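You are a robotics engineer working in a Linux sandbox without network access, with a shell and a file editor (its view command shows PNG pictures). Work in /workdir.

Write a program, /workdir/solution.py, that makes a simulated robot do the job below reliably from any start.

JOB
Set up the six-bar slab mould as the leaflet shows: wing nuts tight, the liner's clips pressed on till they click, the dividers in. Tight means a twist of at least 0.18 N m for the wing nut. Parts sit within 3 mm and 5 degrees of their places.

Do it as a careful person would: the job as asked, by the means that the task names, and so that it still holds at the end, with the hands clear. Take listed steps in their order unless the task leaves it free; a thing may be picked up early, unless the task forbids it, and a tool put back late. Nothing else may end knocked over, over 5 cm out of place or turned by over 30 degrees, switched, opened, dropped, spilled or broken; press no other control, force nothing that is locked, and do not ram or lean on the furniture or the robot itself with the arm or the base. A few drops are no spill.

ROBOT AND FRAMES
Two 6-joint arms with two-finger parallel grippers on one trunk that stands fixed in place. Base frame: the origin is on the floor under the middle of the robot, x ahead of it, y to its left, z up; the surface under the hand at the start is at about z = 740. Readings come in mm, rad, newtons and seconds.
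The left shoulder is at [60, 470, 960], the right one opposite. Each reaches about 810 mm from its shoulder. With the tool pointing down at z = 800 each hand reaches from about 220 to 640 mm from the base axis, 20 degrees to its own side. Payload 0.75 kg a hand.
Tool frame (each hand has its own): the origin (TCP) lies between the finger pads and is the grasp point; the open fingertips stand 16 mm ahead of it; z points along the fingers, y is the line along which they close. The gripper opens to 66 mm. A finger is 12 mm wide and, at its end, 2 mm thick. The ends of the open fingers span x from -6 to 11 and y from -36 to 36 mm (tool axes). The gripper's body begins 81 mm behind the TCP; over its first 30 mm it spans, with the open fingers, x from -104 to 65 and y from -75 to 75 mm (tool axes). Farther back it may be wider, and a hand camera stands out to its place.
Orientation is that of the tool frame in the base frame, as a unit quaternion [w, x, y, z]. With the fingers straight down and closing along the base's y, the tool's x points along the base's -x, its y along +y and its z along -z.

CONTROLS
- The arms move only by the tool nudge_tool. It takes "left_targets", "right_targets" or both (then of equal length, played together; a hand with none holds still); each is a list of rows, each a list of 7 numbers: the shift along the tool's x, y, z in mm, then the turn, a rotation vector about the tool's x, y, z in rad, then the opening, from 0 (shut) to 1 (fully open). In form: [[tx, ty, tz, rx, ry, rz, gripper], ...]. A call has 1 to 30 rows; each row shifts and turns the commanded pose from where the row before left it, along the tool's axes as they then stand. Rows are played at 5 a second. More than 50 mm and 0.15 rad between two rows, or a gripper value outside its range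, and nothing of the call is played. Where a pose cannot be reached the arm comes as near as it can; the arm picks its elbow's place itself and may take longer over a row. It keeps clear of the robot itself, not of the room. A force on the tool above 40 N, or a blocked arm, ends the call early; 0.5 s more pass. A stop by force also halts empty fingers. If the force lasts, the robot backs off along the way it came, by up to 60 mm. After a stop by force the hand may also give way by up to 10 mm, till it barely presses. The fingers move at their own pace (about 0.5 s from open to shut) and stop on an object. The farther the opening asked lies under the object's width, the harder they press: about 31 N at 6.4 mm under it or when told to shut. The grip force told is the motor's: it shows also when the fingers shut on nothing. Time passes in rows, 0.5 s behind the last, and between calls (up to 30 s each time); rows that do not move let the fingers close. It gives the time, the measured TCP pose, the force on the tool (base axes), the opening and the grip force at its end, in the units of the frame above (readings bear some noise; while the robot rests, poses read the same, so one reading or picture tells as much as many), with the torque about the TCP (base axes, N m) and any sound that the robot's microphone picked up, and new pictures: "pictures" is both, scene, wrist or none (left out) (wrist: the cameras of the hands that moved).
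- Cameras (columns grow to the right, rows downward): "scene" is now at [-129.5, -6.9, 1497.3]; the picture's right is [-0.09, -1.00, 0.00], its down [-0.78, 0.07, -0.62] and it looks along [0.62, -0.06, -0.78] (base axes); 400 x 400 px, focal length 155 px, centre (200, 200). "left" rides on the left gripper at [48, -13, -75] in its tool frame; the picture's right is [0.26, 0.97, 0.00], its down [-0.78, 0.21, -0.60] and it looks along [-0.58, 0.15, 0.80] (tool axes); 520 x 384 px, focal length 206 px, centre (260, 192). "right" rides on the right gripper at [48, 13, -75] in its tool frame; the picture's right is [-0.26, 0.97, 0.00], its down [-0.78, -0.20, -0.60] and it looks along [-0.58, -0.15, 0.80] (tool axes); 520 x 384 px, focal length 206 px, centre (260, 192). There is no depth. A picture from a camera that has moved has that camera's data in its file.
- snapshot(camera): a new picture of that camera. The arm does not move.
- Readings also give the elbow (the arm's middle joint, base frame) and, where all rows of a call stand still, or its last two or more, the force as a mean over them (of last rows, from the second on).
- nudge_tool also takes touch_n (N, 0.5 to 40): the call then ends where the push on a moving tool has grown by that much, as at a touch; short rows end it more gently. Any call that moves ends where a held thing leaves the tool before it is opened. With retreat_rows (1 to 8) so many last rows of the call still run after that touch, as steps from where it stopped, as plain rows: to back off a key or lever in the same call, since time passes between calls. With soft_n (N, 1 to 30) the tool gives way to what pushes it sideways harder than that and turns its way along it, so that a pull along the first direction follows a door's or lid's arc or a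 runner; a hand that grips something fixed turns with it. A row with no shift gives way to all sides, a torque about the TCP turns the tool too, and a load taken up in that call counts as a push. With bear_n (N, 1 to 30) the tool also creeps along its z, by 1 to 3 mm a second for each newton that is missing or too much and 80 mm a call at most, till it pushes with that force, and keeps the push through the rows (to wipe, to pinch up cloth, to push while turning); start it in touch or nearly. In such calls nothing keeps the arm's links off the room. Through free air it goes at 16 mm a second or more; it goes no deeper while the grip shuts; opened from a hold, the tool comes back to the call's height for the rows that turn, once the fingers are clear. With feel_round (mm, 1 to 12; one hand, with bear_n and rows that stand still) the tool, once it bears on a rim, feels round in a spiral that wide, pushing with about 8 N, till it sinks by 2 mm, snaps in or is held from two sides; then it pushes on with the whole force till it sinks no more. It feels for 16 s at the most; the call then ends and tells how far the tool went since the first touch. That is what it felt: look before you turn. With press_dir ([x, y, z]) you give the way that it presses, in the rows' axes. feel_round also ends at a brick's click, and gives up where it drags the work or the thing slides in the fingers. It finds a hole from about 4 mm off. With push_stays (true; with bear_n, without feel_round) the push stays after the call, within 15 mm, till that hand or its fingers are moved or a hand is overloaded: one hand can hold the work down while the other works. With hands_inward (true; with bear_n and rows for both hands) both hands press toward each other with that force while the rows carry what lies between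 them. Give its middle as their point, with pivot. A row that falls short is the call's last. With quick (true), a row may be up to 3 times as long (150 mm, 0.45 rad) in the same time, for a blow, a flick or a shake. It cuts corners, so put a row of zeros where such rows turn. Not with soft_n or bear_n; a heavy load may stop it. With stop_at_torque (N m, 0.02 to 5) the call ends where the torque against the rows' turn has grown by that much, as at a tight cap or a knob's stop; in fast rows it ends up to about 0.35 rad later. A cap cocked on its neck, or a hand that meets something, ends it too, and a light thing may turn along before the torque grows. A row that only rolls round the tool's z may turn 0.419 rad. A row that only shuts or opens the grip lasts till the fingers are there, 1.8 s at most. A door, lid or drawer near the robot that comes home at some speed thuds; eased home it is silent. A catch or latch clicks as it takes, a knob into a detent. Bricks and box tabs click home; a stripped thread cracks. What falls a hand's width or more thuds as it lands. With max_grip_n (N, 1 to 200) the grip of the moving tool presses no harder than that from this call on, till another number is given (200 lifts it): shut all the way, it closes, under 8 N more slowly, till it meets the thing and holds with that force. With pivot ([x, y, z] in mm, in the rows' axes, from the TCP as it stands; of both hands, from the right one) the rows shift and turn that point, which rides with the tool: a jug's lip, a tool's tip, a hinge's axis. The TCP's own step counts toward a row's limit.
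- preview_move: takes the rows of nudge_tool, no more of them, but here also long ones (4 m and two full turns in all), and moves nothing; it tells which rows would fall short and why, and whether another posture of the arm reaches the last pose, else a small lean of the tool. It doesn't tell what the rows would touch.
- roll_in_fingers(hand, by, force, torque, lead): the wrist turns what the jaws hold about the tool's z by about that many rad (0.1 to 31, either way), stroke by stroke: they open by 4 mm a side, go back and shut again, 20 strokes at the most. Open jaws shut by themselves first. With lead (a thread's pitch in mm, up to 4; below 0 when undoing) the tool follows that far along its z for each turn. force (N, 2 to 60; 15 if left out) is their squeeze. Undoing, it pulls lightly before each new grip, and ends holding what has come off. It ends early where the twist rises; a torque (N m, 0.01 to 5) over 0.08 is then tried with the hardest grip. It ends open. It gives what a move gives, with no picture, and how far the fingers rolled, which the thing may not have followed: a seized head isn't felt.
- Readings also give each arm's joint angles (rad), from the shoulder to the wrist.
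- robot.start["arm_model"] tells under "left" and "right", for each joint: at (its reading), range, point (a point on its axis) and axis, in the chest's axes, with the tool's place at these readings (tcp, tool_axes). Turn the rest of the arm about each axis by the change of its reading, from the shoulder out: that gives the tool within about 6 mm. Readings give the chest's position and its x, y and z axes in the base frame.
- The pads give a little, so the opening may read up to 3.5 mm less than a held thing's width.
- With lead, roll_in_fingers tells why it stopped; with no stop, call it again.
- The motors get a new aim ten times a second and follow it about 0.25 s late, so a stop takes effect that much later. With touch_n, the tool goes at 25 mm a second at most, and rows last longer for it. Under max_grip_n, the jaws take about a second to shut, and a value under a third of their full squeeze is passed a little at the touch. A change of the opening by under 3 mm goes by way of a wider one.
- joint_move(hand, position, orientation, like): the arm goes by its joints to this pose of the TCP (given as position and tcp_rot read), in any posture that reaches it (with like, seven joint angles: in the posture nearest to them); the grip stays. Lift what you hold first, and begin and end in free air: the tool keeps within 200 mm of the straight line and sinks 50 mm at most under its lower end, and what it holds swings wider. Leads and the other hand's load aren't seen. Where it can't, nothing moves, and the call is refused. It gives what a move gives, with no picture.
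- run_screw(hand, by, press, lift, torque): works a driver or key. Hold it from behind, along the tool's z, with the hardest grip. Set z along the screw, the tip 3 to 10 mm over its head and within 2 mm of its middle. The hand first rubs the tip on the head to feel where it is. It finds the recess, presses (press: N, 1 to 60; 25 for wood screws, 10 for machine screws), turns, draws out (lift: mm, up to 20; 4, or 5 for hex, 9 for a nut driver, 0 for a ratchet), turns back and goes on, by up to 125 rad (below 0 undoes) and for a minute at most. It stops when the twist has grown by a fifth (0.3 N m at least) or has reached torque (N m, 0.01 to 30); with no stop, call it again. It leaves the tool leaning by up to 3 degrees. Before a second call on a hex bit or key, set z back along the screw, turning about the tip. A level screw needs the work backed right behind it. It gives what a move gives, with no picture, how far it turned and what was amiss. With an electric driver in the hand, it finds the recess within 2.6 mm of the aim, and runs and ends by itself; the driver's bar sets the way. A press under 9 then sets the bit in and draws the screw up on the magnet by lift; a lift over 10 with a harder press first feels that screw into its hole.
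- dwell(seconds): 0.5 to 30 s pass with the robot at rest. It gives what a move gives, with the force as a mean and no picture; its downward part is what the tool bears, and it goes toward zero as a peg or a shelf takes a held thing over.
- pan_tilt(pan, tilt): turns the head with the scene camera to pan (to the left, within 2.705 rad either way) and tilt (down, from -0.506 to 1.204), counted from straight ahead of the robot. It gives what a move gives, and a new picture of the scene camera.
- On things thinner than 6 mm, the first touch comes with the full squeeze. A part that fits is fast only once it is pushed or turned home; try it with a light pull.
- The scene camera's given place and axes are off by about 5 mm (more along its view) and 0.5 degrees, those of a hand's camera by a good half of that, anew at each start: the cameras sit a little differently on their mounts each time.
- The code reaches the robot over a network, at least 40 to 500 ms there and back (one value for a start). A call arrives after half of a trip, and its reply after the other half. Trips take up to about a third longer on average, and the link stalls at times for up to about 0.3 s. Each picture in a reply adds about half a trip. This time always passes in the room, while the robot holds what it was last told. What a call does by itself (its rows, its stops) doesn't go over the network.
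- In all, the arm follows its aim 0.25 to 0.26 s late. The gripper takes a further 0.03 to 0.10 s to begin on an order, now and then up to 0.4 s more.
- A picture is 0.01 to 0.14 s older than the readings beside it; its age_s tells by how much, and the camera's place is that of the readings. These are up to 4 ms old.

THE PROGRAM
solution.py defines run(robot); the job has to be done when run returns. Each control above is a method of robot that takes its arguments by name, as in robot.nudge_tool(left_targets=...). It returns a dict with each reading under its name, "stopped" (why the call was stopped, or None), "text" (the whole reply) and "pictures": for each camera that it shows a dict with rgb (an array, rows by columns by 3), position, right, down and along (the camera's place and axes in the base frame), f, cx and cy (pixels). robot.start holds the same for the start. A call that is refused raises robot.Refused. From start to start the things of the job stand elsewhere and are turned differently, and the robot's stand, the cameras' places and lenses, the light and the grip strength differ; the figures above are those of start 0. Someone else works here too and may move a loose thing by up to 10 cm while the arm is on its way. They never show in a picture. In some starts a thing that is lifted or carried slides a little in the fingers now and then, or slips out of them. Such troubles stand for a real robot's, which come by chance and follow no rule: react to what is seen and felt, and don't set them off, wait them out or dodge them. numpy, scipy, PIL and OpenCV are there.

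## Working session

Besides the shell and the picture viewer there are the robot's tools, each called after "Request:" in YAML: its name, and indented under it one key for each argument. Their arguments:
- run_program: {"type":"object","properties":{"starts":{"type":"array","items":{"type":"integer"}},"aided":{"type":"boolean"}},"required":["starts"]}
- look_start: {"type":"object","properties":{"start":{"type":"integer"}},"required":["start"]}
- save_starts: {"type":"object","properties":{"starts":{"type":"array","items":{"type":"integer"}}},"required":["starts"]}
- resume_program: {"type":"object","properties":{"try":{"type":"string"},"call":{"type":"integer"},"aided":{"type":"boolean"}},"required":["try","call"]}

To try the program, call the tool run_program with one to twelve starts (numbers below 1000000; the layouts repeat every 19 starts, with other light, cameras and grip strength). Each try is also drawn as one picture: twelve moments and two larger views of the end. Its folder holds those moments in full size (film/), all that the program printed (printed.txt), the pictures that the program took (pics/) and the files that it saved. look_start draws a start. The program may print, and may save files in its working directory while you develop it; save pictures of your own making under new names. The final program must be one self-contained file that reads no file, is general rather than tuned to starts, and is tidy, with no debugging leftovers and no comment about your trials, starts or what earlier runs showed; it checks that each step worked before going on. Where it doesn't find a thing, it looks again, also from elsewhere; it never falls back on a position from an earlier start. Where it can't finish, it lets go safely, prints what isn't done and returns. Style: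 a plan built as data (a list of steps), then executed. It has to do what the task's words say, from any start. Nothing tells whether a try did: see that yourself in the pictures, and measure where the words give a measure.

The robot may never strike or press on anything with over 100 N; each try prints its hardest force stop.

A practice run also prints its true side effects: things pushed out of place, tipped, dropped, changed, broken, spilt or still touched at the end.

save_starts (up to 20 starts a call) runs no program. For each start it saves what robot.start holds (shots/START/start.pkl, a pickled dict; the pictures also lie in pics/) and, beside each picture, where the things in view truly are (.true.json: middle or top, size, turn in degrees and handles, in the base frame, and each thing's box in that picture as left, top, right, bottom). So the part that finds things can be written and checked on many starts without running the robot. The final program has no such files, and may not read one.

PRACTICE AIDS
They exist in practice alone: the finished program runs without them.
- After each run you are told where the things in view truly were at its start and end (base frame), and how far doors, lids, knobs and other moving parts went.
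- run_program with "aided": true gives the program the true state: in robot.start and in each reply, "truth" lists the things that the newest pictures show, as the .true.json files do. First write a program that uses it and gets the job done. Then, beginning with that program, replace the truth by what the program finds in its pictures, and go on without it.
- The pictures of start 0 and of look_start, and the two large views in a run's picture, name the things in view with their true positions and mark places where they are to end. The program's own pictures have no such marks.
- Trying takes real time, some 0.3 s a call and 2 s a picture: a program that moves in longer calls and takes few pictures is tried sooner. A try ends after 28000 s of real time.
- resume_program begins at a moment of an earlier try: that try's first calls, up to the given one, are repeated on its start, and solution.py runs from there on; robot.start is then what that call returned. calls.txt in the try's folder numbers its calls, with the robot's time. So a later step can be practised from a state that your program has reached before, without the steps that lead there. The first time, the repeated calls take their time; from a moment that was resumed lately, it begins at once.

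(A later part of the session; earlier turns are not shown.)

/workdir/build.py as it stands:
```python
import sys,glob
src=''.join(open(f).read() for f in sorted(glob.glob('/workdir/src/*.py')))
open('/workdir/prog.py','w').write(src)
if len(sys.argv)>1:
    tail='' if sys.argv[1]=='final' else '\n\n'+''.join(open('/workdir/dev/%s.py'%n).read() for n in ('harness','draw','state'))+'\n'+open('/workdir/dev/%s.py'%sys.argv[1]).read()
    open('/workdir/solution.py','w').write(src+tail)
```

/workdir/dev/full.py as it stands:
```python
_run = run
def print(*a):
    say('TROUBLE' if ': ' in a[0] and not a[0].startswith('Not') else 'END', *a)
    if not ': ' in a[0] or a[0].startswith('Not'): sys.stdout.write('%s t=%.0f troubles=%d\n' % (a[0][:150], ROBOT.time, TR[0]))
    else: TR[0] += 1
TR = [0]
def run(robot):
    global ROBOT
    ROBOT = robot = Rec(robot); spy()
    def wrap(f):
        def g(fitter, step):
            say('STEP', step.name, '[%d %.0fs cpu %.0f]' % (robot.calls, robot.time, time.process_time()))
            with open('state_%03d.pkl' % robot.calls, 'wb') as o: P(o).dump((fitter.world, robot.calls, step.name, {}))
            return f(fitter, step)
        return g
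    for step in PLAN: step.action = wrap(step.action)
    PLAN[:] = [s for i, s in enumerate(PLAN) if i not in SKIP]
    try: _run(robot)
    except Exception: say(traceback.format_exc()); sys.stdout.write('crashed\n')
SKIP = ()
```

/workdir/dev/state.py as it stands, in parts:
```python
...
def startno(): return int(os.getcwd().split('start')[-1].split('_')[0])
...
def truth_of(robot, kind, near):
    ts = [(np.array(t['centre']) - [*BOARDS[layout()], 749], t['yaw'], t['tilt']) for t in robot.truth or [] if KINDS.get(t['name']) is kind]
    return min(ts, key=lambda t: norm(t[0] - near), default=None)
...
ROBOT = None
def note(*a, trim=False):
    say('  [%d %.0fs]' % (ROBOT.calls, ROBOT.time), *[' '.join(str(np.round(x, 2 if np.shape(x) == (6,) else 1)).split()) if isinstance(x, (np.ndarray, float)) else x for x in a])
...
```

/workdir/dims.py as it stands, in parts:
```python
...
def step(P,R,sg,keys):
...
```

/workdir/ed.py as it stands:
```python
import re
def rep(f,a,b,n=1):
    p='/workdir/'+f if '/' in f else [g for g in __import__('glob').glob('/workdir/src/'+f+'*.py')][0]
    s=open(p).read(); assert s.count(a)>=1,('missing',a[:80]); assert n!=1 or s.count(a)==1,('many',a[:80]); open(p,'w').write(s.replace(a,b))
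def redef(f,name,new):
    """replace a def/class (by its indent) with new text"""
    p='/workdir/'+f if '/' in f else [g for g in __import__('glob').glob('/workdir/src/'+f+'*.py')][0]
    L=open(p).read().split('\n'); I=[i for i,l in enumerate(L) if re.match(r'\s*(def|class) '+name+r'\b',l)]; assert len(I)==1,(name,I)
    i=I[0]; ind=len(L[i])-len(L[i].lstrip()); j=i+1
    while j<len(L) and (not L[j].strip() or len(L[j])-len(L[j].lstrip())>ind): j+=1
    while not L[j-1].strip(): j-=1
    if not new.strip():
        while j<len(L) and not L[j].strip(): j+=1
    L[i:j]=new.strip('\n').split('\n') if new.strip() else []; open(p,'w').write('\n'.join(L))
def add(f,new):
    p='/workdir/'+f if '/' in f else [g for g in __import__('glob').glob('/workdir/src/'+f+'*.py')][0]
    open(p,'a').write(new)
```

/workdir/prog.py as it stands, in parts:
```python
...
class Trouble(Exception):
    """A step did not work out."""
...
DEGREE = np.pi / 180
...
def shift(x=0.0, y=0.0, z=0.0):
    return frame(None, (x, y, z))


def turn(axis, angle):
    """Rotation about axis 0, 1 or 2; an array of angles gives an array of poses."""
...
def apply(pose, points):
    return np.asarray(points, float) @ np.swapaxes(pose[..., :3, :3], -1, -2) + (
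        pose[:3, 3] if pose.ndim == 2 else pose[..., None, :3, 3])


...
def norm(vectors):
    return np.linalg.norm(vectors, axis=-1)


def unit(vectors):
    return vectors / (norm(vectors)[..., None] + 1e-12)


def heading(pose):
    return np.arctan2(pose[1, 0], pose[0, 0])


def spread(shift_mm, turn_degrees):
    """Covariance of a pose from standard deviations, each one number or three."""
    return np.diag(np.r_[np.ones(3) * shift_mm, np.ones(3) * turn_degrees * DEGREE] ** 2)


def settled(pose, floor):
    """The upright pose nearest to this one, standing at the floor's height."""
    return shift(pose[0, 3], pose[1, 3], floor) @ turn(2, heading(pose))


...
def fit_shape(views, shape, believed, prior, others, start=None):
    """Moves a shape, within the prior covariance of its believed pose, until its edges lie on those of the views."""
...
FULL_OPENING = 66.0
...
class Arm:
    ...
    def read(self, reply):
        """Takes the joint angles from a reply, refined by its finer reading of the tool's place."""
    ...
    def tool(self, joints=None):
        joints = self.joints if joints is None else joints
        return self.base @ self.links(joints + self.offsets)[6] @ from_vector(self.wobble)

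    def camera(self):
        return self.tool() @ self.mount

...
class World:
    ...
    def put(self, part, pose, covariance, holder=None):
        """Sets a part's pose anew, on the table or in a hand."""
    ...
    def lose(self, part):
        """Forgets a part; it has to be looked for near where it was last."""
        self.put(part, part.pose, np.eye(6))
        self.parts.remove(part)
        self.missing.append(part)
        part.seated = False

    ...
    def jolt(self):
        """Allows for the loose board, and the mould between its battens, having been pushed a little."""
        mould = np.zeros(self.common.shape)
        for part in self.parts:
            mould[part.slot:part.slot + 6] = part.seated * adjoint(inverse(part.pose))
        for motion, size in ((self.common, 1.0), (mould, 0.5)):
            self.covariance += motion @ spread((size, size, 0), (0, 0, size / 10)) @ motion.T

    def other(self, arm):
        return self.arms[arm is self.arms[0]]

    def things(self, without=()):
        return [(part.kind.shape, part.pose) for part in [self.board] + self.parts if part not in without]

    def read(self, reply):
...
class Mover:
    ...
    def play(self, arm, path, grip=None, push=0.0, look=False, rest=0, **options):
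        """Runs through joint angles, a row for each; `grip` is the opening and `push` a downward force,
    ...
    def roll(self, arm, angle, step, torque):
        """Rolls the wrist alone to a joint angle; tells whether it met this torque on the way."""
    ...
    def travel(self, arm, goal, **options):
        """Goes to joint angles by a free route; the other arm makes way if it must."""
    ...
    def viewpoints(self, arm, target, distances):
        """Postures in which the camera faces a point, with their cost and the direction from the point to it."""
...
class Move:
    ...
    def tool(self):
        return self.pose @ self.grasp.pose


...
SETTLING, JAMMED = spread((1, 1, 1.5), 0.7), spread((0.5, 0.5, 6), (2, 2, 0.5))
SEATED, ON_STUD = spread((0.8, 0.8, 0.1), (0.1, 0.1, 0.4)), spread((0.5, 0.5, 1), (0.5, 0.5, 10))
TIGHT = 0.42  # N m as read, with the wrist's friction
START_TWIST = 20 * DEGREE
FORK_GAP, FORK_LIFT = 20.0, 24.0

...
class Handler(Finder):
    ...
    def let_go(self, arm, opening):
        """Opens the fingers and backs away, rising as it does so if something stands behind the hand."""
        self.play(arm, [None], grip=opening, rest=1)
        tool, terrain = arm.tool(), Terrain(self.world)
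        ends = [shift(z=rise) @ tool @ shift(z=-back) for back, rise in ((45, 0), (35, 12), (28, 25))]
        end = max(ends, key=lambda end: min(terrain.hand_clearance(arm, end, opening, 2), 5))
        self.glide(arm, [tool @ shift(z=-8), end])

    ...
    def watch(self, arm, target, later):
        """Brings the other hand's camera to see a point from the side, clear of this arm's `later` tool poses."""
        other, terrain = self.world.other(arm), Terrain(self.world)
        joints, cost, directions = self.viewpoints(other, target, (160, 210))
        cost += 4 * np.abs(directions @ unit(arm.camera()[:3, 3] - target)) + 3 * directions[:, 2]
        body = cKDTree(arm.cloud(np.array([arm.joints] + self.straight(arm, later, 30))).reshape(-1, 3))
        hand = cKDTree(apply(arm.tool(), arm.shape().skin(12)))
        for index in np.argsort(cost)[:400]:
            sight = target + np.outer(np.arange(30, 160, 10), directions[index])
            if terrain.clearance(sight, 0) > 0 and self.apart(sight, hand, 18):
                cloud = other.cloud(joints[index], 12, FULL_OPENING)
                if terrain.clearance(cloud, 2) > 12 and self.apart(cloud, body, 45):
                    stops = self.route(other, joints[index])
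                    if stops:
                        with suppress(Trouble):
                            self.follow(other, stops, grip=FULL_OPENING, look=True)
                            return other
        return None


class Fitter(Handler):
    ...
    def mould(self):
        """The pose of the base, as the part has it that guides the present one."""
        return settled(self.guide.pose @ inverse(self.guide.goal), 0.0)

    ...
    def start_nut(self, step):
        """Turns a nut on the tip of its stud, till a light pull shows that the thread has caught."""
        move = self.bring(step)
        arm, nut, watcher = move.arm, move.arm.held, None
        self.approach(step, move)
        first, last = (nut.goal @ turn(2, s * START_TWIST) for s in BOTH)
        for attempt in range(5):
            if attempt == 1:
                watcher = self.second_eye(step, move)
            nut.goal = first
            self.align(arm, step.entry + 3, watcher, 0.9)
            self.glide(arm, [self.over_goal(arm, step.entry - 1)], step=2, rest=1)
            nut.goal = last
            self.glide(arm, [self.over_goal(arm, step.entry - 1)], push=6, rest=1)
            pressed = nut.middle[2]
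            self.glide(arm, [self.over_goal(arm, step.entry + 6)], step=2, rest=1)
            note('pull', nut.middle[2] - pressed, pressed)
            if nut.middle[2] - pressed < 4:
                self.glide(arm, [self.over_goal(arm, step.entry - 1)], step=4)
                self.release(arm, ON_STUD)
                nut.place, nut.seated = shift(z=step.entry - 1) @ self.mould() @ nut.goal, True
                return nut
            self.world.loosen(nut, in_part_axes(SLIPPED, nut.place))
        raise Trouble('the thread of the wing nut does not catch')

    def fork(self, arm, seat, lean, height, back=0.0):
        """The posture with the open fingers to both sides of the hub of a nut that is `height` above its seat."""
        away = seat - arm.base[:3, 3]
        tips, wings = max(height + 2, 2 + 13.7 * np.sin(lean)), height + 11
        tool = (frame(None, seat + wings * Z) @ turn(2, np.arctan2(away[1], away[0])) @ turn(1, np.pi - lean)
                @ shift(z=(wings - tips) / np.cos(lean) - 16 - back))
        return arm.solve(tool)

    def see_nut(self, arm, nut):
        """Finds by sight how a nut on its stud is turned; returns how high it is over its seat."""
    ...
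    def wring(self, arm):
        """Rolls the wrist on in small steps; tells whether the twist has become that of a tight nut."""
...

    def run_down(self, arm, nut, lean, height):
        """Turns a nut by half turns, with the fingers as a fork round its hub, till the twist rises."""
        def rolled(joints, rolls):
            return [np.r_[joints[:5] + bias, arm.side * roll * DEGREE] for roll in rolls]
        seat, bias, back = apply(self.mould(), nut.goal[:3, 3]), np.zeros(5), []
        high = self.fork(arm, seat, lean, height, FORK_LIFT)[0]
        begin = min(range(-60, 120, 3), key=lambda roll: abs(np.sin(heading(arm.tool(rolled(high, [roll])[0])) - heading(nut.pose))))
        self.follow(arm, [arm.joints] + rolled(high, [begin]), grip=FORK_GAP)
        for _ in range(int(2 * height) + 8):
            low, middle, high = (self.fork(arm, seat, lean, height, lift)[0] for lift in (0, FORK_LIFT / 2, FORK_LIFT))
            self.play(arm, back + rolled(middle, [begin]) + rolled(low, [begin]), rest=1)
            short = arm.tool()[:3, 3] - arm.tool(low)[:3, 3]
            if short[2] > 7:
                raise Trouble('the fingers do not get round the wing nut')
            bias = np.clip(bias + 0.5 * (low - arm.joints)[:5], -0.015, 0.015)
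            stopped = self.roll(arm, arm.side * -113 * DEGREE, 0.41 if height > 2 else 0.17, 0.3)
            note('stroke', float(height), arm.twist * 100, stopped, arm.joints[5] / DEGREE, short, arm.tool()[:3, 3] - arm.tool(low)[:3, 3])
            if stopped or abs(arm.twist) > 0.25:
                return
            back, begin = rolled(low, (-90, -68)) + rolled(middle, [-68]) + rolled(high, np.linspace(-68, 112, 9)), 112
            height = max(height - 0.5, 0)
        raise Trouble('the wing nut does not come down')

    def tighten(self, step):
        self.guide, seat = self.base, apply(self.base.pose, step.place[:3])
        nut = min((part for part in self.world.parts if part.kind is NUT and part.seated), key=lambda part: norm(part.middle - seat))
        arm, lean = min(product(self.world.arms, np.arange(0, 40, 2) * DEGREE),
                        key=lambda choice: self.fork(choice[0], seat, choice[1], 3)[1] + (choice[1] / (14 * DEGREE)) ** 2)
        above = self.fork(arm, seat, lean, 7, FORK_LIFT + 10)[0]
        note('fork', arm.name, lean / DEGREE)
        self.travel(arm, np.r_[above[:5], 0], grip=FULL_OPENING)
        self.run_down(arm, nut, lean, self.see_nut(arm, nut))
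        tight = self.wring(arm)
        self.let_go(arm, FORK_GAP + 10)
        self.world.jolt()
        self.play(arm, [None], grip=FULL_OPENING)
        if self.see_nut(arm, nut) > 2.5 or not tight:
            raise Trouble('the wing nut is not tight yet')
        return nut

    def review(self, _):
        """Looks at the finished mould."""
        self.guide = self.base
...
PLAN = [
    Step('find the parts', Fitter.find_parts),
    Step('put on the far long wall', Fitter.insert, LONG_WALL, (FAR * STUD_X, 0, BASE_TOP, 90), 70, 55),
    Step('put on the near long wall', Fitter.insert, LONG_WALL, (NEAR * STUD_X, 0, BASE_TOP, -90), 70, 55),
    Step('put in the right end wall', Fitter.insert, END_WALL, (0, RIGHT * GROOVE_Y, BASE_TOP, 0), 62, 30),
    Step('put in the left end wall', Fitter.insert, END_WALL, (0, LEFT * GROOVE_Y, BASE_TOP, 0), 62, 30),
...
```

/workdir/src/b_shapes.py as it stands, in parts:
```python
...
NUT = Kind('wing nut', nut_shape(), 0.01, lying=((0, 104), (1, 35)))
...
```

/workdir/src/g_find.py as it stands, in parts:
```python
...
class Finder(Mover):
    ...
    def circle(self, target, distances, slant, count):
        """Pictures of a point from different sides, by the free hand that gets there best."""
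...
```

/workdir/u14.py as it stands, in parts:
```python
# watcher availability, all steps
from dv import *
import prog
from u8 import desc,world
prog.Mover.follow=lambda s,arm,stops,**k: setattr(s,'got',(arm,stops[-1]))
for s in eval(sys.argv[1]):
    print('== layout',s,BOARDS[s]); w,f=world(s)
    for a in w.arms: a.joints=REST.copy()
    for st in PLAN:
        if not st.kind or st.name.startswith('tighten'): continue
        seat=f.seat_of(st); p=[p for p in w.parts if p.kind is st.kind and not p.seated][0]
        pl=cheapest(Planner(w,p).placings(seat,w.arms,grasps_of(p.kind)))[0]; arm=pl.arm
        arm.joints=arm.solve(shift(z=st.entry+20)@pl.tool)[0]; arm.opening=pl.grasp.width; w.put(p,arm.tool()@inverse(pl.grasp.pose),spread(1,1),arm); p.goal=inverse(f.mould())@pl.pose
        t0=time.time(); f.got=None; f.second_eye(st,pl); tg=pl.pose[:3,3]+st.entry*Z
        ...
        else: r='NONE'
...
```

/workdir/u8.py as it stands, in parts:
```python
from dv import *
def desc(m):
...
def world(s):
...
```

```bash
cd /workdir && export OMP_NUM_THREADS=1 && python3 - <<'E'
from ed import *
rep('i_',"self.viewpoints(other, target, (160, 210))","self.viewpoints(other, target, (170, 220, 270, 320))")
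rep('i_',"""        cost += 4 * np.abs(directions @ unit(arm.camera()[:3, 3] - target)) + 3 * directions[:, 2]
""","""        distances = norm(other.tool(joints)[:, :3, 3] - target)
        cost += 4 * np.abs(directions @ unit(arm.camera()[:3, 3] - target)) + 3 * directions[:, 2] + distances / 40
""")
rep('i_',"for index in np.argsort(cost)[:400]:","for index in np.argsort(cost)[:1200]:")
E
python3 build.py full; python3 u14.py "(15,2,7)" | cut -c1-24,50-
```

```text
== layout 15 (432, 70)
   the far long wall    -0.5 c0.8 e0 d219 el21 az-149 0.1s
   the near long wall   0.0 c0.0 e0 d319 el21 az-90 0.1s
   the right end wall   .3 c0.3 e0 d270 el21 az59 0.1s
   the left end wall    0 c0.0 e0 d270 el22 az-90 0.0s
  the near left wing nut0 c0.0 e0 d270 el22 az-59 0.1s
  the near right wing nu0 c0.0 e0 d270 el22 az59 0.1s
  the far left wing nut 0 c0.1 e0 d270 el22 az-89 0.0s
  the far right wing nut0.3 c0.4 e0 d219 el22 az90 0.0s
   the liner            0 c0.8 e20 d270 el22 az-90 0.1s
  on the far right clip .7 c1.6 e0 d219 el21 az-90 0.0s
  on the far left clip  .3 c0.2 e0 d270 el22 az-89 0.0s
  on the near right clip.3 c0.2 e0 d220 el22 az-60 0.0s
  on the near left clip 0 c0.0 e0 d270 el21 az-60 0.0s
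   the long divider     0.3 c0.2 e0 d220 el22 az-150 0.1s
   the left short divide0 c0.4 e0 d270 el22 az-89 0.0s
   the right short divid.3 c0.6 e0 d220 el22 az-59 0.0s
== layout 2 (482, 20)
   the far long wall    +0.0 c6.8 e55 d319 el21 az-120 0.1s
   the near long wall   -0.3 c0.2 e0 d269 el21 az-120 0.1s
   the right end wall   .3 c0.2 e0 d270 el22 az90 0.0s
   the left end wall    .3 c0.2 e0 d269 el21 az-120 0.1s
  the near left wing nut0 c0.0 e0 d269 el21 az-90 0.0s
  the near right wing nu0 c0.0 e0 d270 el22 az59 0.0s
  the far left wing nut -0.3 c0.3 e0 d220 el21 az-90 0.0s
  the far right wing nut0.5 c0.6 e0 d220 el21 az89 0.0s
   the liner            0.3 c1.0 e20 d270 el22 az-90 0.0s
  on the far right clip .7 c1.6 e0 d219 el21 az89 0.0s
  on the far left clip  .5 c1.0 e0 d219 el21 az-90 0.0s
  on the near right clip.3 c0.2 e0 d219 el22 az119 0.3s
  on the near left clip 0 c0.0 e0 d270 el22 az-90 0.1s
   the long divider     0.5 c1.0 e0 d219 el22 az-149 0.0s
   the left short divide.3 c0.8 e0 d270 el22 az-90 0.0s
   the right short divid.5 c1.4 e5 d220 el35 az60 0.1s
== layout 7 (532, 20)
   odd liner clip 17 17.
   the far long wall    +0.0 c7.4 e55 d319 el21 az-120 0.1s
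   the near long wall   -0.5 c0.7 e0 d219 el21 az-150 0.1s
   the right end wall   .5 c0.7 e0 d270 el22 az119 0.0s
   the left end wall    .3 c0.6 e0 d270 el22 az-90 0.0s
  the near left wing nut0 c0.0 e0 d270 el22 az-90 0.0s
  the near right wing nu0.2 c0.1 e0 d220 el21 az89 0.0s
  the far left wing nut -0.5 c0.7 e0 d219 el21 az-120 0.0s
  the far right wing nut0.6 c1.2 e0 d219 el22 az119 0.0s
   the liner            0.5 c1.5 e20 d270 el35 az-90 0.1s
  on the far right clip .8 c4.8 e0 d220 el22 az90 0.0s
  on the far left clip  .7 c1.9 e0 d270 el21 az-90 0.0s
  on the near right clip.5 c0.7 e0 d219 el22 az89 0.0s
  on the near left clip .3 c0.2 e0 d269 el21 az-120 0.1s
   the long divider     +0.7 c2.9 e5 d220 el22 az-149 0.0s
   the left short divide.5 c1.4 e5 d219 el21 az-90 0.0s
   the right short divid.7 c2.6 e15 d219 el22 az89 0.0s
```

```bash
cd /workdir && export OMP_NUM_THREADS=1 && python3 - <<'E'
from ed import *
redef('i_','see_nut','''    def see_nut(self, nut, views):
        """Finds by sight how a nut sits on its stud; returns its pose."""
        for _ in range(2):
            seat, others = self.mould() @ nut.goal, self.world.things([nut])
            fits = [fit_shape(views, NUT.shape, shift(z=height) @ seat @ turn(2, yaw * DEGREE), spread((1, 1, 2), (1, 1, 12)), others)
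                    for yaw in range(0, 180, 30) for height in (1, 5)]
            fit = max(filter(None, fits), key=lambda fit: fit.share, default=None)
            note('nut', fit and fit.share * 100, fit and fit.count, fit and fit.pose[:3, 3] - seat[:3, 3], fit and heading(fit.pose) / DEGREE, truth_of(ROBOT, NUT, nut.middle))
            if fit and fit.share > 0.6:
                return fit.pose
            views = self.circle(nut.middle, (130, 170), 35, 2)
        self.world.lose(nut)
        raise Trouble('the wing nut does not show on its stud')
''')
redef('i_','run_down','''    def run_down(self, arm, nut, lean):
        """Turns a nut by half turns, with the fingers as a fork round its hub, till the twist rises."""
        def rolled(joints, rolls):
            return [np.r_[joints[:5] + bias, arm.side * roll * DEGREE] for roll in rolls]
        seat, bias, back = apply(self.mould(), nut.goal[:3, 3]), np.zeros(5), []
        high = self.fork(arm, seat, lean, 6, FORK_LIFT)[0]
        begin = min(range(-60, 120, 3), key=lambda roll: abs(np.sin(heading(arm.tool(rolled(high, [roll])[0])) - heading(nut.pose))))
        self.travel(arm, rolled(high, [begin])[0], grip=FORK_GAP)
        for _ in range(int((nut.pose[2, 3] - seat[2]) / HALF_PITCH) + 6):
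            height = nut.pose[2, 3] - seat[2]
            low, middle, high = (self.fork(arm, seat, lean, height, lift)[0] for lift in (0, FORK_LIFT / 2, FORK_LIFT))
            self.play(arm, back + rolled(middle, [begin]) + rolled(low, [begin]), rest=1)
            short = arm.tool()[:3, 3] - arm.tool(low)[:3, 3]
            if short[2] > 7:
                raise Trouble('the fingers do not get round the wing nut')
            bias = np.clip(bias + 0.5 * (low - arm.joints)[:5], -0.015, 0.015)
            stopped = self.roll(arm, arm.side * -113 * DEGREE, 0.41 if height > 1.2 else 0.2, 0.3)
            note('stroke', float(height), arm.twist * 100, stopped, arm.joints[5] / DEGREE, short, arm.tool()[:3, 3] - arm.tool(low)[:3, 3])
            if stopped or abs(arm.twist) > 0.25:
                return
            back, begin = rolled(low, (-90, -68)) + rolled(middle, [-68]) + rolled(high, np.linspace(-68, 112, 9)), 112
            nut.place = shift(z=-min(height, HALF_PITCH)) @ nut.place
        raise Trouble('the wing nut does not come down')
''')
redef('i_','tighten','''    def tighten(self, step):
        self.guide, seat = self.base, apply(self.base.pose, step.place[:3])
        nut = min((part for part in self.world.parts if part.kind is NUT and part.seated), key=lambda part: norm(part.middle - seat))
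        arm, lean = min(product(self.world.arms, np.arange(0, 40, 2) * DEGREE),
                        key=lambda choice: self.fork(choice[0], seat, choice[1], 3)[1] + (choice[1] / (14 * DEGREE)) ** 2)
        above, level = self.fork(arm, seat, lean, 6, FORK_LIFT + 10)[0], nut.pose[2, 3]
        note('fork', arm.name, lean / DEGREE)
        view = self.travel(arm, np.r_[above[:5], 0], grip=FULL_OPENING, look=True)
        self.world.put(nut, settled(self.see_nut(nut, [view]), level), ON_STUD)
        self.run_down(arm, nut, lean)
        tight = self.wring(arm)
        self.let_go(arm, FORK_GAP + 10)
        self.world.jolt()
        pose = self.see_nut(nut, self.circle(nut.middle, (130, 170), 60, 1))
        self.world.put(nut, settled(pose, np.clip(pose[2, 3], seat[2], seat[2] + 6)), ON_STUD)
        if not tight or pose[2, 3] > seat[2] + 3:
            raise Trouble('the wing nut is not tight yet')
        return nut
''')
rep('i_',"FORK_GAP, FORK_LIFT = 20.0, 24.0","FORK_GAP, FORK_LIFT, HALF_PITCH = 20.0, 24.0, 0.5")
rep('i_',"nut.place, nut.seated = shift(z=step.entry - 1) @","nut.place, nut.seated = shift(z=step.entry - 2) @")
rep('i_',"ON_STUD = spread((0.8, 0.8, 0.1), (0.1, 0.1, 0.4)), spread((0.5, 0.5, 1), (0.5, 0.5, 10))","ON_STUD = spread((0.8, 0.8, 0.1), (0.1, 0.1, 0.4)), spread((0.5, 0.5, 0.3), (0.5, 0.5, 10))")
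rep('dev/full.py',"SKIP = ()","SKIP = ()\nATTEMPTS = 4")
E
python3 - <<'E'
import re
s=open('/workdir/dev/full.py').read()
s=s.replace("PLAN[:] = [s for i, s in enumerate(PLAN) if i not in SKIP]","PLAN[:] = [s for i, s in enumerate(PLAN) if i not in SKIP.get(startno(), SKIP.get(None, ()))]").replace("SKIP = ()","SKIP = eval(open('/workdir/skip.txt').read())")
open('/workdir/dev/full.py','w').write(s)
E
echo "{15: range(5,13), 9: ()}" > skip.txt; python3 build.py full; python3 -c "import solution"; rm -f log.txt
```

```text
(no output)
```

Request:
run_program:
  starts: [15,9]
  aided: true

```text
start 15: the program ran to its end; ended at 665 s after 301 calls; force stops 0; side effects: sm clip3 is still touched; picture: runs/036_start15/film.png
truly, at the start (base frame, mm): long wall middle [432.0, 265.0, 780.0], turned 0.0 degrees; end wall middle [502.0, 380.0, 780.0], turned 0.0 degrees; long wall middle [432.0, 320.0, 780.0], turned 0.0 degrees; end wall middle [502.0, 440.0, 780.0], turned 0.0 degrees; small liner middle [525.0, -317.0, 780.0], turned 147.0 degrees; long divider middle [397.0, -230.0, 780.0], turned -90.0 degrees; short divider middle [352.0, -230.0, 780.0], turned -90.0 degrees; short divider middle [307.0, -230.0, 780.0], turned -90.0 degrees; wing nut middle [575.0, 519.0, 749.0], turned 54.0 degrees; wing nut middle [449.0, 567.0, 749.0], turned -176.0 degrees; wing nut middle [326.0, 185.0, 758.0], turned 115.0 degrees; liner clip middle [380.0, 460.0, 763.0], turned -104.0 degrees; liner clip middle [554.0, -136.0, 763.0], turned 142.0 degrees; liner clip middle [317.0, 35.0, 763.0], turned 90.0 degrees; liner clip middle [496.0, -150.0, 763.0], turned -21.0 degrees; slab mould board middle [432.0, 70.0, 755.0], turned -90.0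 degrees
truly, at the end (base frame, mm): long wall middle [546.0, 70.0, 794.0], turned 90.0 degrees; end wall middle [472.0, 172.0, 794.0], turned 0.0 degrees; long wall middle [397.0, 70.0, 794.0], turned -90.0 degrees; end wall middle [471.0, -32.0, 794.0], turned 180.0 degrees; small liner middle [472.0, 69.0, 794.0], turned 90.0 degrees; long divider middle [397.0, -230.0, 780.0], turned -90.0 degrees; short divider middle [352.0, -230.0, 780.0], turned -90.0 degrees; short divider middle [307.0, -230.0, 780.0], turned -90.0 degrees; liner clip middle [543.0, 7.0, 824.0], turned -91.0 degrees; liner clip middle [554.0, -136.0, 763.0], turned 142.0 degrees; liner clip middle [317.0, 35.0, 763.0], turned 90.0 degrees; liner clip middle [382.0, -440.0, 1106.0], turned -87.0 degrees
Not done: press on the far right clip, press on the far left clip, press on the near right clip, press on the near left clip, put in the long divider, t=665 troubles=4

start 9: the program ran to its end; ended at 970 s after 390 calls; force stops 0; side effects: sm nut3 is still touched; picture: runs/036_start9/film.png
truly, at the start (base frame, mm): long wall middle [482.0, 215.0, 780.0], turned 0.0 degrees; end wall middle [552.0, 330.0, 780.0], turned 0.0 degrees; long wall middle [482.0, 270.0, 780.0], turned 0.0 degrees; end wall middle [552.0, 390.0, 780.0], turned 0.0 degrees; small liner middle [539.0, -241.0, 780.0], turned -88.0 degrees; long divider middle [447.0, -280.0, 780.0], turned -90.0 degrees; short divider middle [402.0, -280.0, 780.0], turned -90.0 degrees; short divider middle [357.0, -280.0, 780.0], turned -90.0 degrees; wing nut middle [439.0, 374.0, 758.0], turned -45.0 degrees; wing nut middle [399.0, 167.0, 758.0], turned 90.0 degrees; wing nut middle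 [585.0, 499.0, 749.0], turned 57.0 degrees; liner clip middle [309.0, 149.0, 754.0], turned -75.0 degrees; liner clip middle [315.0, 53.0, 759.0], turned 165.0 degrees; liner clip middle [370.0, -43.0, 763.0], turned -92.0 degrees; liner clip middle [314.0, -94.0, 754.0], turned -177.0 degrees; slab mould board middle [482.0, 20.0, 755.0], turned -90.0 degrees
truly, at the end (base frame, mm): long wall middle [446.0, 21.0, 794.0], turned -90.0 degrees; end wall middle [521.0, 121.0, 794.0], turned 0.0 degrees; long wall middle [595.0, 20.0, 794.0], turned -90.0 degrees; end wall middle [521.0, -81.0, 794.0], turned 180.0 degrees; small liner middle [539.0, -241.0, 780.0], turned -88.0 degrees; long divider middle [447.0, -280.0, 780.0], turned -90.0 degrees; short divider middle [402.0, -280.0, 780.0], turned -90.0 degrees; short divider middle [357.0, -280.0, 780.0], turned -90.0 degrees; wing nut middle [392.0, 441.0, 1120.0], turned -96.0 degrees; liner clip middle [309.0, 149.0, 754.0], turned -75.0 degrees; liner clip middle [314.0, 53.0, 759.0], turned 167.0 degrees; liner clip middle [370.0, -43.0, 763.0], turned -92.0 degrees; liner clip middle [314.0, -94.0, 754.0], turned -177.0 degrees
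Not done: start the far right wing nut, tighten the far right wing nut, put in the liner, press on the far right clip, press on the far left clip, pre t=970 troubles=10
```

```bash
cd /workdir; grep -v found runs/036_start15/log.txt | cut -c1-200
```

```text
STEP find the parts [0 0s cpu 1]
STEP put on the far long wall [24 70s cpu 28]
  [28 107s] took long wall left w 18 17.4 True lean 30.3 [ 0.8 -0.8 0.6]
  [29 109s] approach left early 0.0 lean 30.2 cost 0.2
  [30 114s] jump left long wall 37.4 139 78.9 84 [ 1.53 -0.67 22.01 -0.02 -0.08 0.01]
  [31 120s] jump right long wall 26.4 168 93.9 216 [ -3.28 -1.07 -21.63 -0.01 0.08 -0. ]
  [31 120s] watcher True
  [35 124s] align [ 0.6 0.2 -0.1] [1. 0.2 0.4] 0
  [38 128s] depth [[-0.1 -0.2 63.4] [ 0.2 -0.2 61.6]] 0
  [39 132s] down [[ 0.4 0.7 0.1] [-0.3 0.7 -0.4]]
  [43 135s] left at [[-0.6 0. 0.1] [-0.2 0. -0.5]] 0 (array([113.,   1.,  45.]), 90.0, 0)
STEP put on the near long wall [43 135s cpu 41]
  [47 146s] took long wall left w 18 17.4 True lean 0.2 [ 0.2 -0.5 0.3]
  [48 148s] approach left early 0.0 lean 0.6 cost 0.0
  [51 161s] watcher True
  [55 165s] align [-0.5 1.1 -1.4] [0.7 1.1 1.4] 0
  [58 168s] depth [[-0.3 0.8 63.5] [-0.8 0.8 62.8]] 0
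  [59 172s] down [[-0.3 0.7 -0.1] [-1.2 0.7 -0.5]]
  [63 176s] left at [[ 4.2 0.1 0.8] [ 3.6 0.1 -0.4]] 0 (array([-35.,   1.,  45.]), -90.0, 0)
STEP put in the right end wall [63 176s cpu 52]
  [65 183s] jump left end wall 75.0 327 88.5 400 [1. 2.33 1.82 0.03 0.01 0. ]
  [67 187s] took end wall left w 12 11.5 True lean 29.3 [-0.5 -0.2 1.6]
  [68 188s] approach left early 0.0 lean 29.7 cost 2.3
  [71 199s] align [0.3 0.5 1.4] [0.4 0.6 2.3] 0
  [73 201s] depth [[-1.4 1.5 59.3] [-1.4 1.6 58. ]] 0
  [75 208s] depth [[-0. -0.3 57.5] [-0. 0.2 56.4]] 0
  [76 211s] down [[-0.5 0.5 1.5] [-0.6 0. 1.8]]
  [80 215s] left at [[ 0.8 1.3 -1.7] [ 0.8 -0.1 -0.1]] 0 (array([  40., -101.,   45.]), 179.0, 0)
STEP put in the left end wall [80 215s cpu 59]
  [84 224s] took end wall left w 12 11.5 True lean 0.3 [1.1 0.1 1. ]
  [85 226s] approach left early 0.0 lean 0.5 cost 0.0
  [87 231s] jump left end wall 55.1 233 71.6 216 [-6.38 0.06 -4.78 0. 0.09 -0. ]
  [89 234s] align [-0.1 1.4 -0.4] [0.1 1.7 0.8] 0
  [91 236s] depth [[ 3. 0.2 56.1] [ 2.8 -0.3 62.8]] 0
  [93 243s] depth [[ 4.3 0.4 56. ] [ 4.1 -0. 63. ]] 0
  [94 246s] watcher True
  [98 250s] align [-0.7 0.8 -0.7] [0.7 1. 0.8] 0
  [101 252s] depth [[-0.5 0.7 56.2] [-0.5 0.3 56.3]] 0
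  [102 256s] down [[ 0. 0.1 -0.1] [ 0. 0.2 0.2]]
  [106 260s] jump left end wall 54.6 202 85.2 177 [ 2.6 14.63 -41.53 0.24 -0.03 0. ]
  [106 260s] left at [[ 2.7 14.7 -44.9] [ 2.6 14.7 -41. ]] 0 (array([ 41., 102.,  45.]), 0.0, 0)
STEP put in the liner [106 260s cpu 66]
  [107 266s] jump right liner 74.4 199 95.7 198 [ 0.63 -2.12 1.99 -0.01 0. 0. ]
  [110 271s] took liner right w 4 3.5 True lean 30.0 [-1.3 -1. -0.7]
  [111 273s] approach right early 20.0 lean 30.8 cost 0.9
  [116 286s] align [-1.6 -3.9 -7.4] [ 1.9 4.2 10. ] 0
  [118 288s] depth [[-1.4 -2.6 54.5] [-1. -2.7 49.2]] 0
  [119 290s] down [[-1.3 -1.3 14.4] [-1.2 -1.3 14.2]]
  [123 294s] left at [[-1.5 0. 0.3] [-0.7 0. -0.2]] 0 (array([39.,  0., 45.]), 90.0, 0)
STEP press on the far right clip [123 294s cpu 73]
  [125 304s] inspect (64.3658469769584, array([-52., 391.,  14.]), np.float64(-106.0), np.float64(2.0)) (array([-52., 390.,  14.]), -104.0, 0)
  [129 317s] took clip left w 28 27.5 True lean 43.2 [ 0.3 -1.1 0.7]
  [130 319s] approach left early 0.0 lean 43.5 cost 0.3
  [132 326s] align [-0.1 0.3 1.9] [0.1 0.3 2. ] 2
  [134 329s] depth [[-0.7 -0.5 15.9] [-0.6 -0.5 16. ]] 3
  [136 336s] depth [[-0.1 0.7 12.4] [-0.2 0.7 12.5]] 4
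  [137 339s] press 0 [[-0. -0.3 3.5] [ 0.1 -0.3 3.7]] 0 [0.7 0. 3.3] (array([112., -65.,  76.]), -90.0, 1)
  [138 340s] press 8 [[ 0.4 -0.2 2.6] [ 0.3 -0.2 2.7]] 0 [-4.7 4. 6.6] (array([112., -65.,  75.]), -90.0, 1)
  [139 341s] press 16 [[ 0.3 0.2 2.7] [-0. 0.2 2.6]] 0 [ 1.4 -1.1 8.7] (array([112., -64.,  75.]), -91.0, 0)
  [140 343s] press 24 [[0.4 0. 2.5] [0.2 0. 2.4]] 0 [ 3.1 -3. 18.2] (array([112., -64.,  75.]), -91.0, 0)
  [144 346s] left at [[-0. 0.1 2.9] [-0.2 0.1 2.6]] 0 (array([112., -64.,  75.]), -91.0, 0)
   !! 149 nudge_tool heard: snap
  [153 367s] left at [[0.5 0.8 1.5] [0.4 0.8 1.2]] 0 (array([112., -61.,  75.]), -91.0, 0)
  [161 384s] left at [[0.2 1.4 1.4] [0. 1.4 1.1]] 0 (array([112., -60.,  75.]), -90.0, 0)
  [169 401s] jump left clip 55.9 159 66.4 162 [-0.7 -0.29 1.56 0.04 0.02 0. ]
  [169 401s] left at [[ 0.1 2.1 1.6] [-0.1 2.1 0.9]] 0 (array([111., -60.,  75.]), -91.0, 0)
TROUBLE press on the far right clip: the clip does not go all the way down
STEP press on the far right clip [169 401s cpu 93]
  [170 406s] not seen clip 1
TROUBLE press on the far right clip: the clip is not where it was
STEP press on the far right clip [174 418s cpu 101]
  [176 431s] inspect (73.57074922973024, array([  64., -221.,   14.]), np.float64(159.0), np.float64(1.0)) (array([  64., -220.,   14.]), -21.0, 0)
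  [180 445s] took clip right w 32 30.9 True lean 46.4 [-0.6 -2.7 -0.4]
  [181 446s] approach right early 0.0 lean 45.4 cost 0.6
  [186 462s] align [1.1 2. 8.4] [1.2 2. 8.7] 4
  [188 466s] depth [[ 2.7 2.8 30.1] [ 2.3 2.8 30.2]] 5
  [190 472s] depth [[ 2.4 5.2 30.3] [ 2. 5.2 30.7]] 6
  [191 476s] watcher True
  [192 478s] jump right clip 38.0 187 62.3 164 [ 0.28 -30.56 7.57 -0.36 0. 0.01]
      play 194 right 4 e [ -8. -51.  77. -22. -52.  20.] w 30.7 [ 0.9   1.22  0.19 -0.31  1.45  0.82]
      play 196 right 1 e [ -7. -46.  63. -20. -37.  17.] w 30.7 [ 0.9   1.22  0.19 -0.31  1.45  0.82]
  [197 484s] align [ 6.6 -5.9 11.4] [ 6.8 6.1 12. ] 5
      play 198 right 8 e [ -3. -65.  76. -29. -44.  20.] w 30.7 [ 0.9   1.24  0.19 -0.31  1.43  0.83]
  [200 488s] depth [[ 7.9 -3.3 33.7] [ 8.2 -3.3 34.1]] 7
      play 201 right 24 e [ -5. -73.  88. -13. -48.  15.] w 30.7 [ 0.9   1.24  0.19 -0.31  1.43  0.83]
  [203 496s] depth [[ 5.6 -1.7 33.3] [ 5.7 -1.8 34. ]] 9
      play 204 right 1 e [ -2. -52.  77. -16. -50.  18.] w 30.7 [ 0.9   1.22  0.19 -0.31  1.45  0.83]
      play 206 right 1 e [ -2. -54.  81. -17. -54.  18.] w 30.7 [ 0.9   1.22  0.19 -0.31  1.45  0.82]
  [207 502s] jump left clip 39.8 112 74.2 70 [-0.26 33.34 3.99 0.44 0. -0. ]
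  [209 505s] align [-2.6 4.4 7.4] [2.7 4.6 7.7] 2
  [212 509s] depth [[-0.5 5.6 28.8] [-0.8 5.6 29.1]] 4
  [215 516s] depth [[-0.6 7.5 29. ] [-0.9 7.5 29.5]] 6
  [221 525s] align [0.1 4.8 7.8] [0.2 4.9 8.2] 2
  [224 529s] depth [[ 1.8 5.3 29.7] [ 1.4 5.3 29.7]] 0
  [227 537s] depth [[ 2. 6. 29.6] [ 1.7 6. 30. ]] 2
  [233 545s] align [0.8 4. 7.8] [1. 4.2 8.1] 4
  [236 549s] depth [[ 1.9 4.6 29.7] [ 1.6 4.6 29.8]] 6
  [239 557s] depth [[ 1.3 5.7 30.1] [ 0.9 5.7 30.6]] 8
TROUBLE press on the far right clip: the clip does not go in
STEP press on the far right clip [240 560s cpu 141]
  [240 560s] approach right early 0.0 lean 48.6 cost 0.4
  [241 561s] jump right clip 47.0 118 75.6 137 [ 0.32 3.48 24.37 0.25 0. 0.01]
  [242 564s] jump right clip 32.8 77 76.6 121 [-0.03 -2.03 4.71 -0.02 0.01 0.01]
      play 243 right 2 e [ -3. -39. -14. -51.  15.  -1.] w 30.9
      play 244 right 2 e [ -3. -42.  -7. -59.  10.   7.] w 30.9
  [244 567s] align [ 8.7 3.7 39.5] [ 9. 3.9 40.8] 0
      play 245 right 17 e [ -4. -41. -33. -50.  20.  -7.] w 30.9
  [246 572s] depth [[12.9 5.4 62.4] [12.7 5.4 63. ]] 0
      play 247 right 25 e [ -9. -51. -17. -45.   5.  -1.] w 31.0
  [248 578s] jump right clip 64.6 93 79.0 142 [-0.12 4.58 0.99 0.01 0.01 -0.01]
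  [248 578s] depth [[ 8.4 4.3 60.6] [ 8.4 4.3 61.5]] 0
  [249 580s] watcher True
      play 250 right 2 e [ -1. -39. -11. -54.   9.   2.] w 31.0
      play 252 right 2 e [ -3. -40.  -9. -52.   5.   2.] w 31.0
      play 254 right 2 e [ -3. -40.  -8. -54.   4.  -0.] w 31.0
  [255 587s] align [ 9. 4.6 37.6] [ 9.3 4.8 38.7] 1
      play 256 right 16 e [ -3. -48. -17. -59.  12.  -1.] w 31.0
  [258 592s] depth [[13.3 6. 60.2] [13. 6. 60.8]] 1
      play 259 right 25 e [ -9. -54. -12. -43.   1.   2.] w 31.0
  [261 600s] depth [[14.4 5.2 59.5] [14.3 5.1 60.6]] 1
  [262 602s] jump right clip 53.4 132 84.4 190 [ -0.48 -11.45 1.72 -0.06 0. -0.01]
      play 262 right 2 e [-10. -34. -18. -56.   1.   8.] w 31.0
  [264 605s] jump right clip 49.3 112 78.4 126 [ -1.02 25.99 -35.39 0.58 0.02 0.02]
      play 264 right 3 e [-27. -39. -16. -48.  -7.  11.] w 30.9
   !! 266 nudge_tool the right wrist leant on something, up to 7 N
  [267 608s] jump left clip 42.4 91 64.0 73 [ 0.27 -1.03 5.39 -0.19 -0. 0.01]
  [267 608s] align [ 1.3 1.3 16.9] [ 1.8 1.5 20.3] 0
   !! 268 nudge_tool the right wrist leant on something, up to 7 N
  [270 613s] depth [[ 3.6 2.8 33.9] [ 3.7 2.8 34.8]] 0
  [273 619s] depth [[ 3.5 3.4 32.5] [ 3.2 3.4 32.9]] 0
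  [274 622s] jump right clip 67.6 84 84.1 83 [ 0.39 -2.5 1.9 -0.18 -0.01 0. ]
  [275 622s] jump left clip 27.5 71 67.2 56 [ 0.04 3.72 -1.03 0.2 0. -0. ]
  [279 626s] align [1.3 2.4 9.8] [ 1.4 2.5 10.3] 0
  [282 629s] jump left clip 25.1 66 67.5 69 [-0.05 -2.6 1.06 -0.01 -0. -0.01]
  [282 629s] depth [[ 3.2 3.6 32.5] [ 3.2 3.6 32.8]] 0
  [285 636s] depth [[ 3. 3.4 32.7] [ 2.8 3.4 32.9]] 0
  [291 643s] align [1.2 1.7 9.8] [ 1.3 1.8 10.2] 0
  [294 646s] jump left clip 27.2 59 70.7 62 [-0. -1.3 5.63 0.04 0. 0. ]
  [294 646s] depth [[ 1.2 2.8 36.2] [ 0.9 2.8 36.3]] 0
  [297 653s] depth [[-0.6 5.3 33.4] [-0.9 5.3 34.2]] 1
TROUBLE press on the far right clip: the clip does not go in
END Not done: press on the far right clip, press on the far left clip, press on the near right clip, press on the near left clip, put in the long divider, put in the left short divider, put in the rig
```

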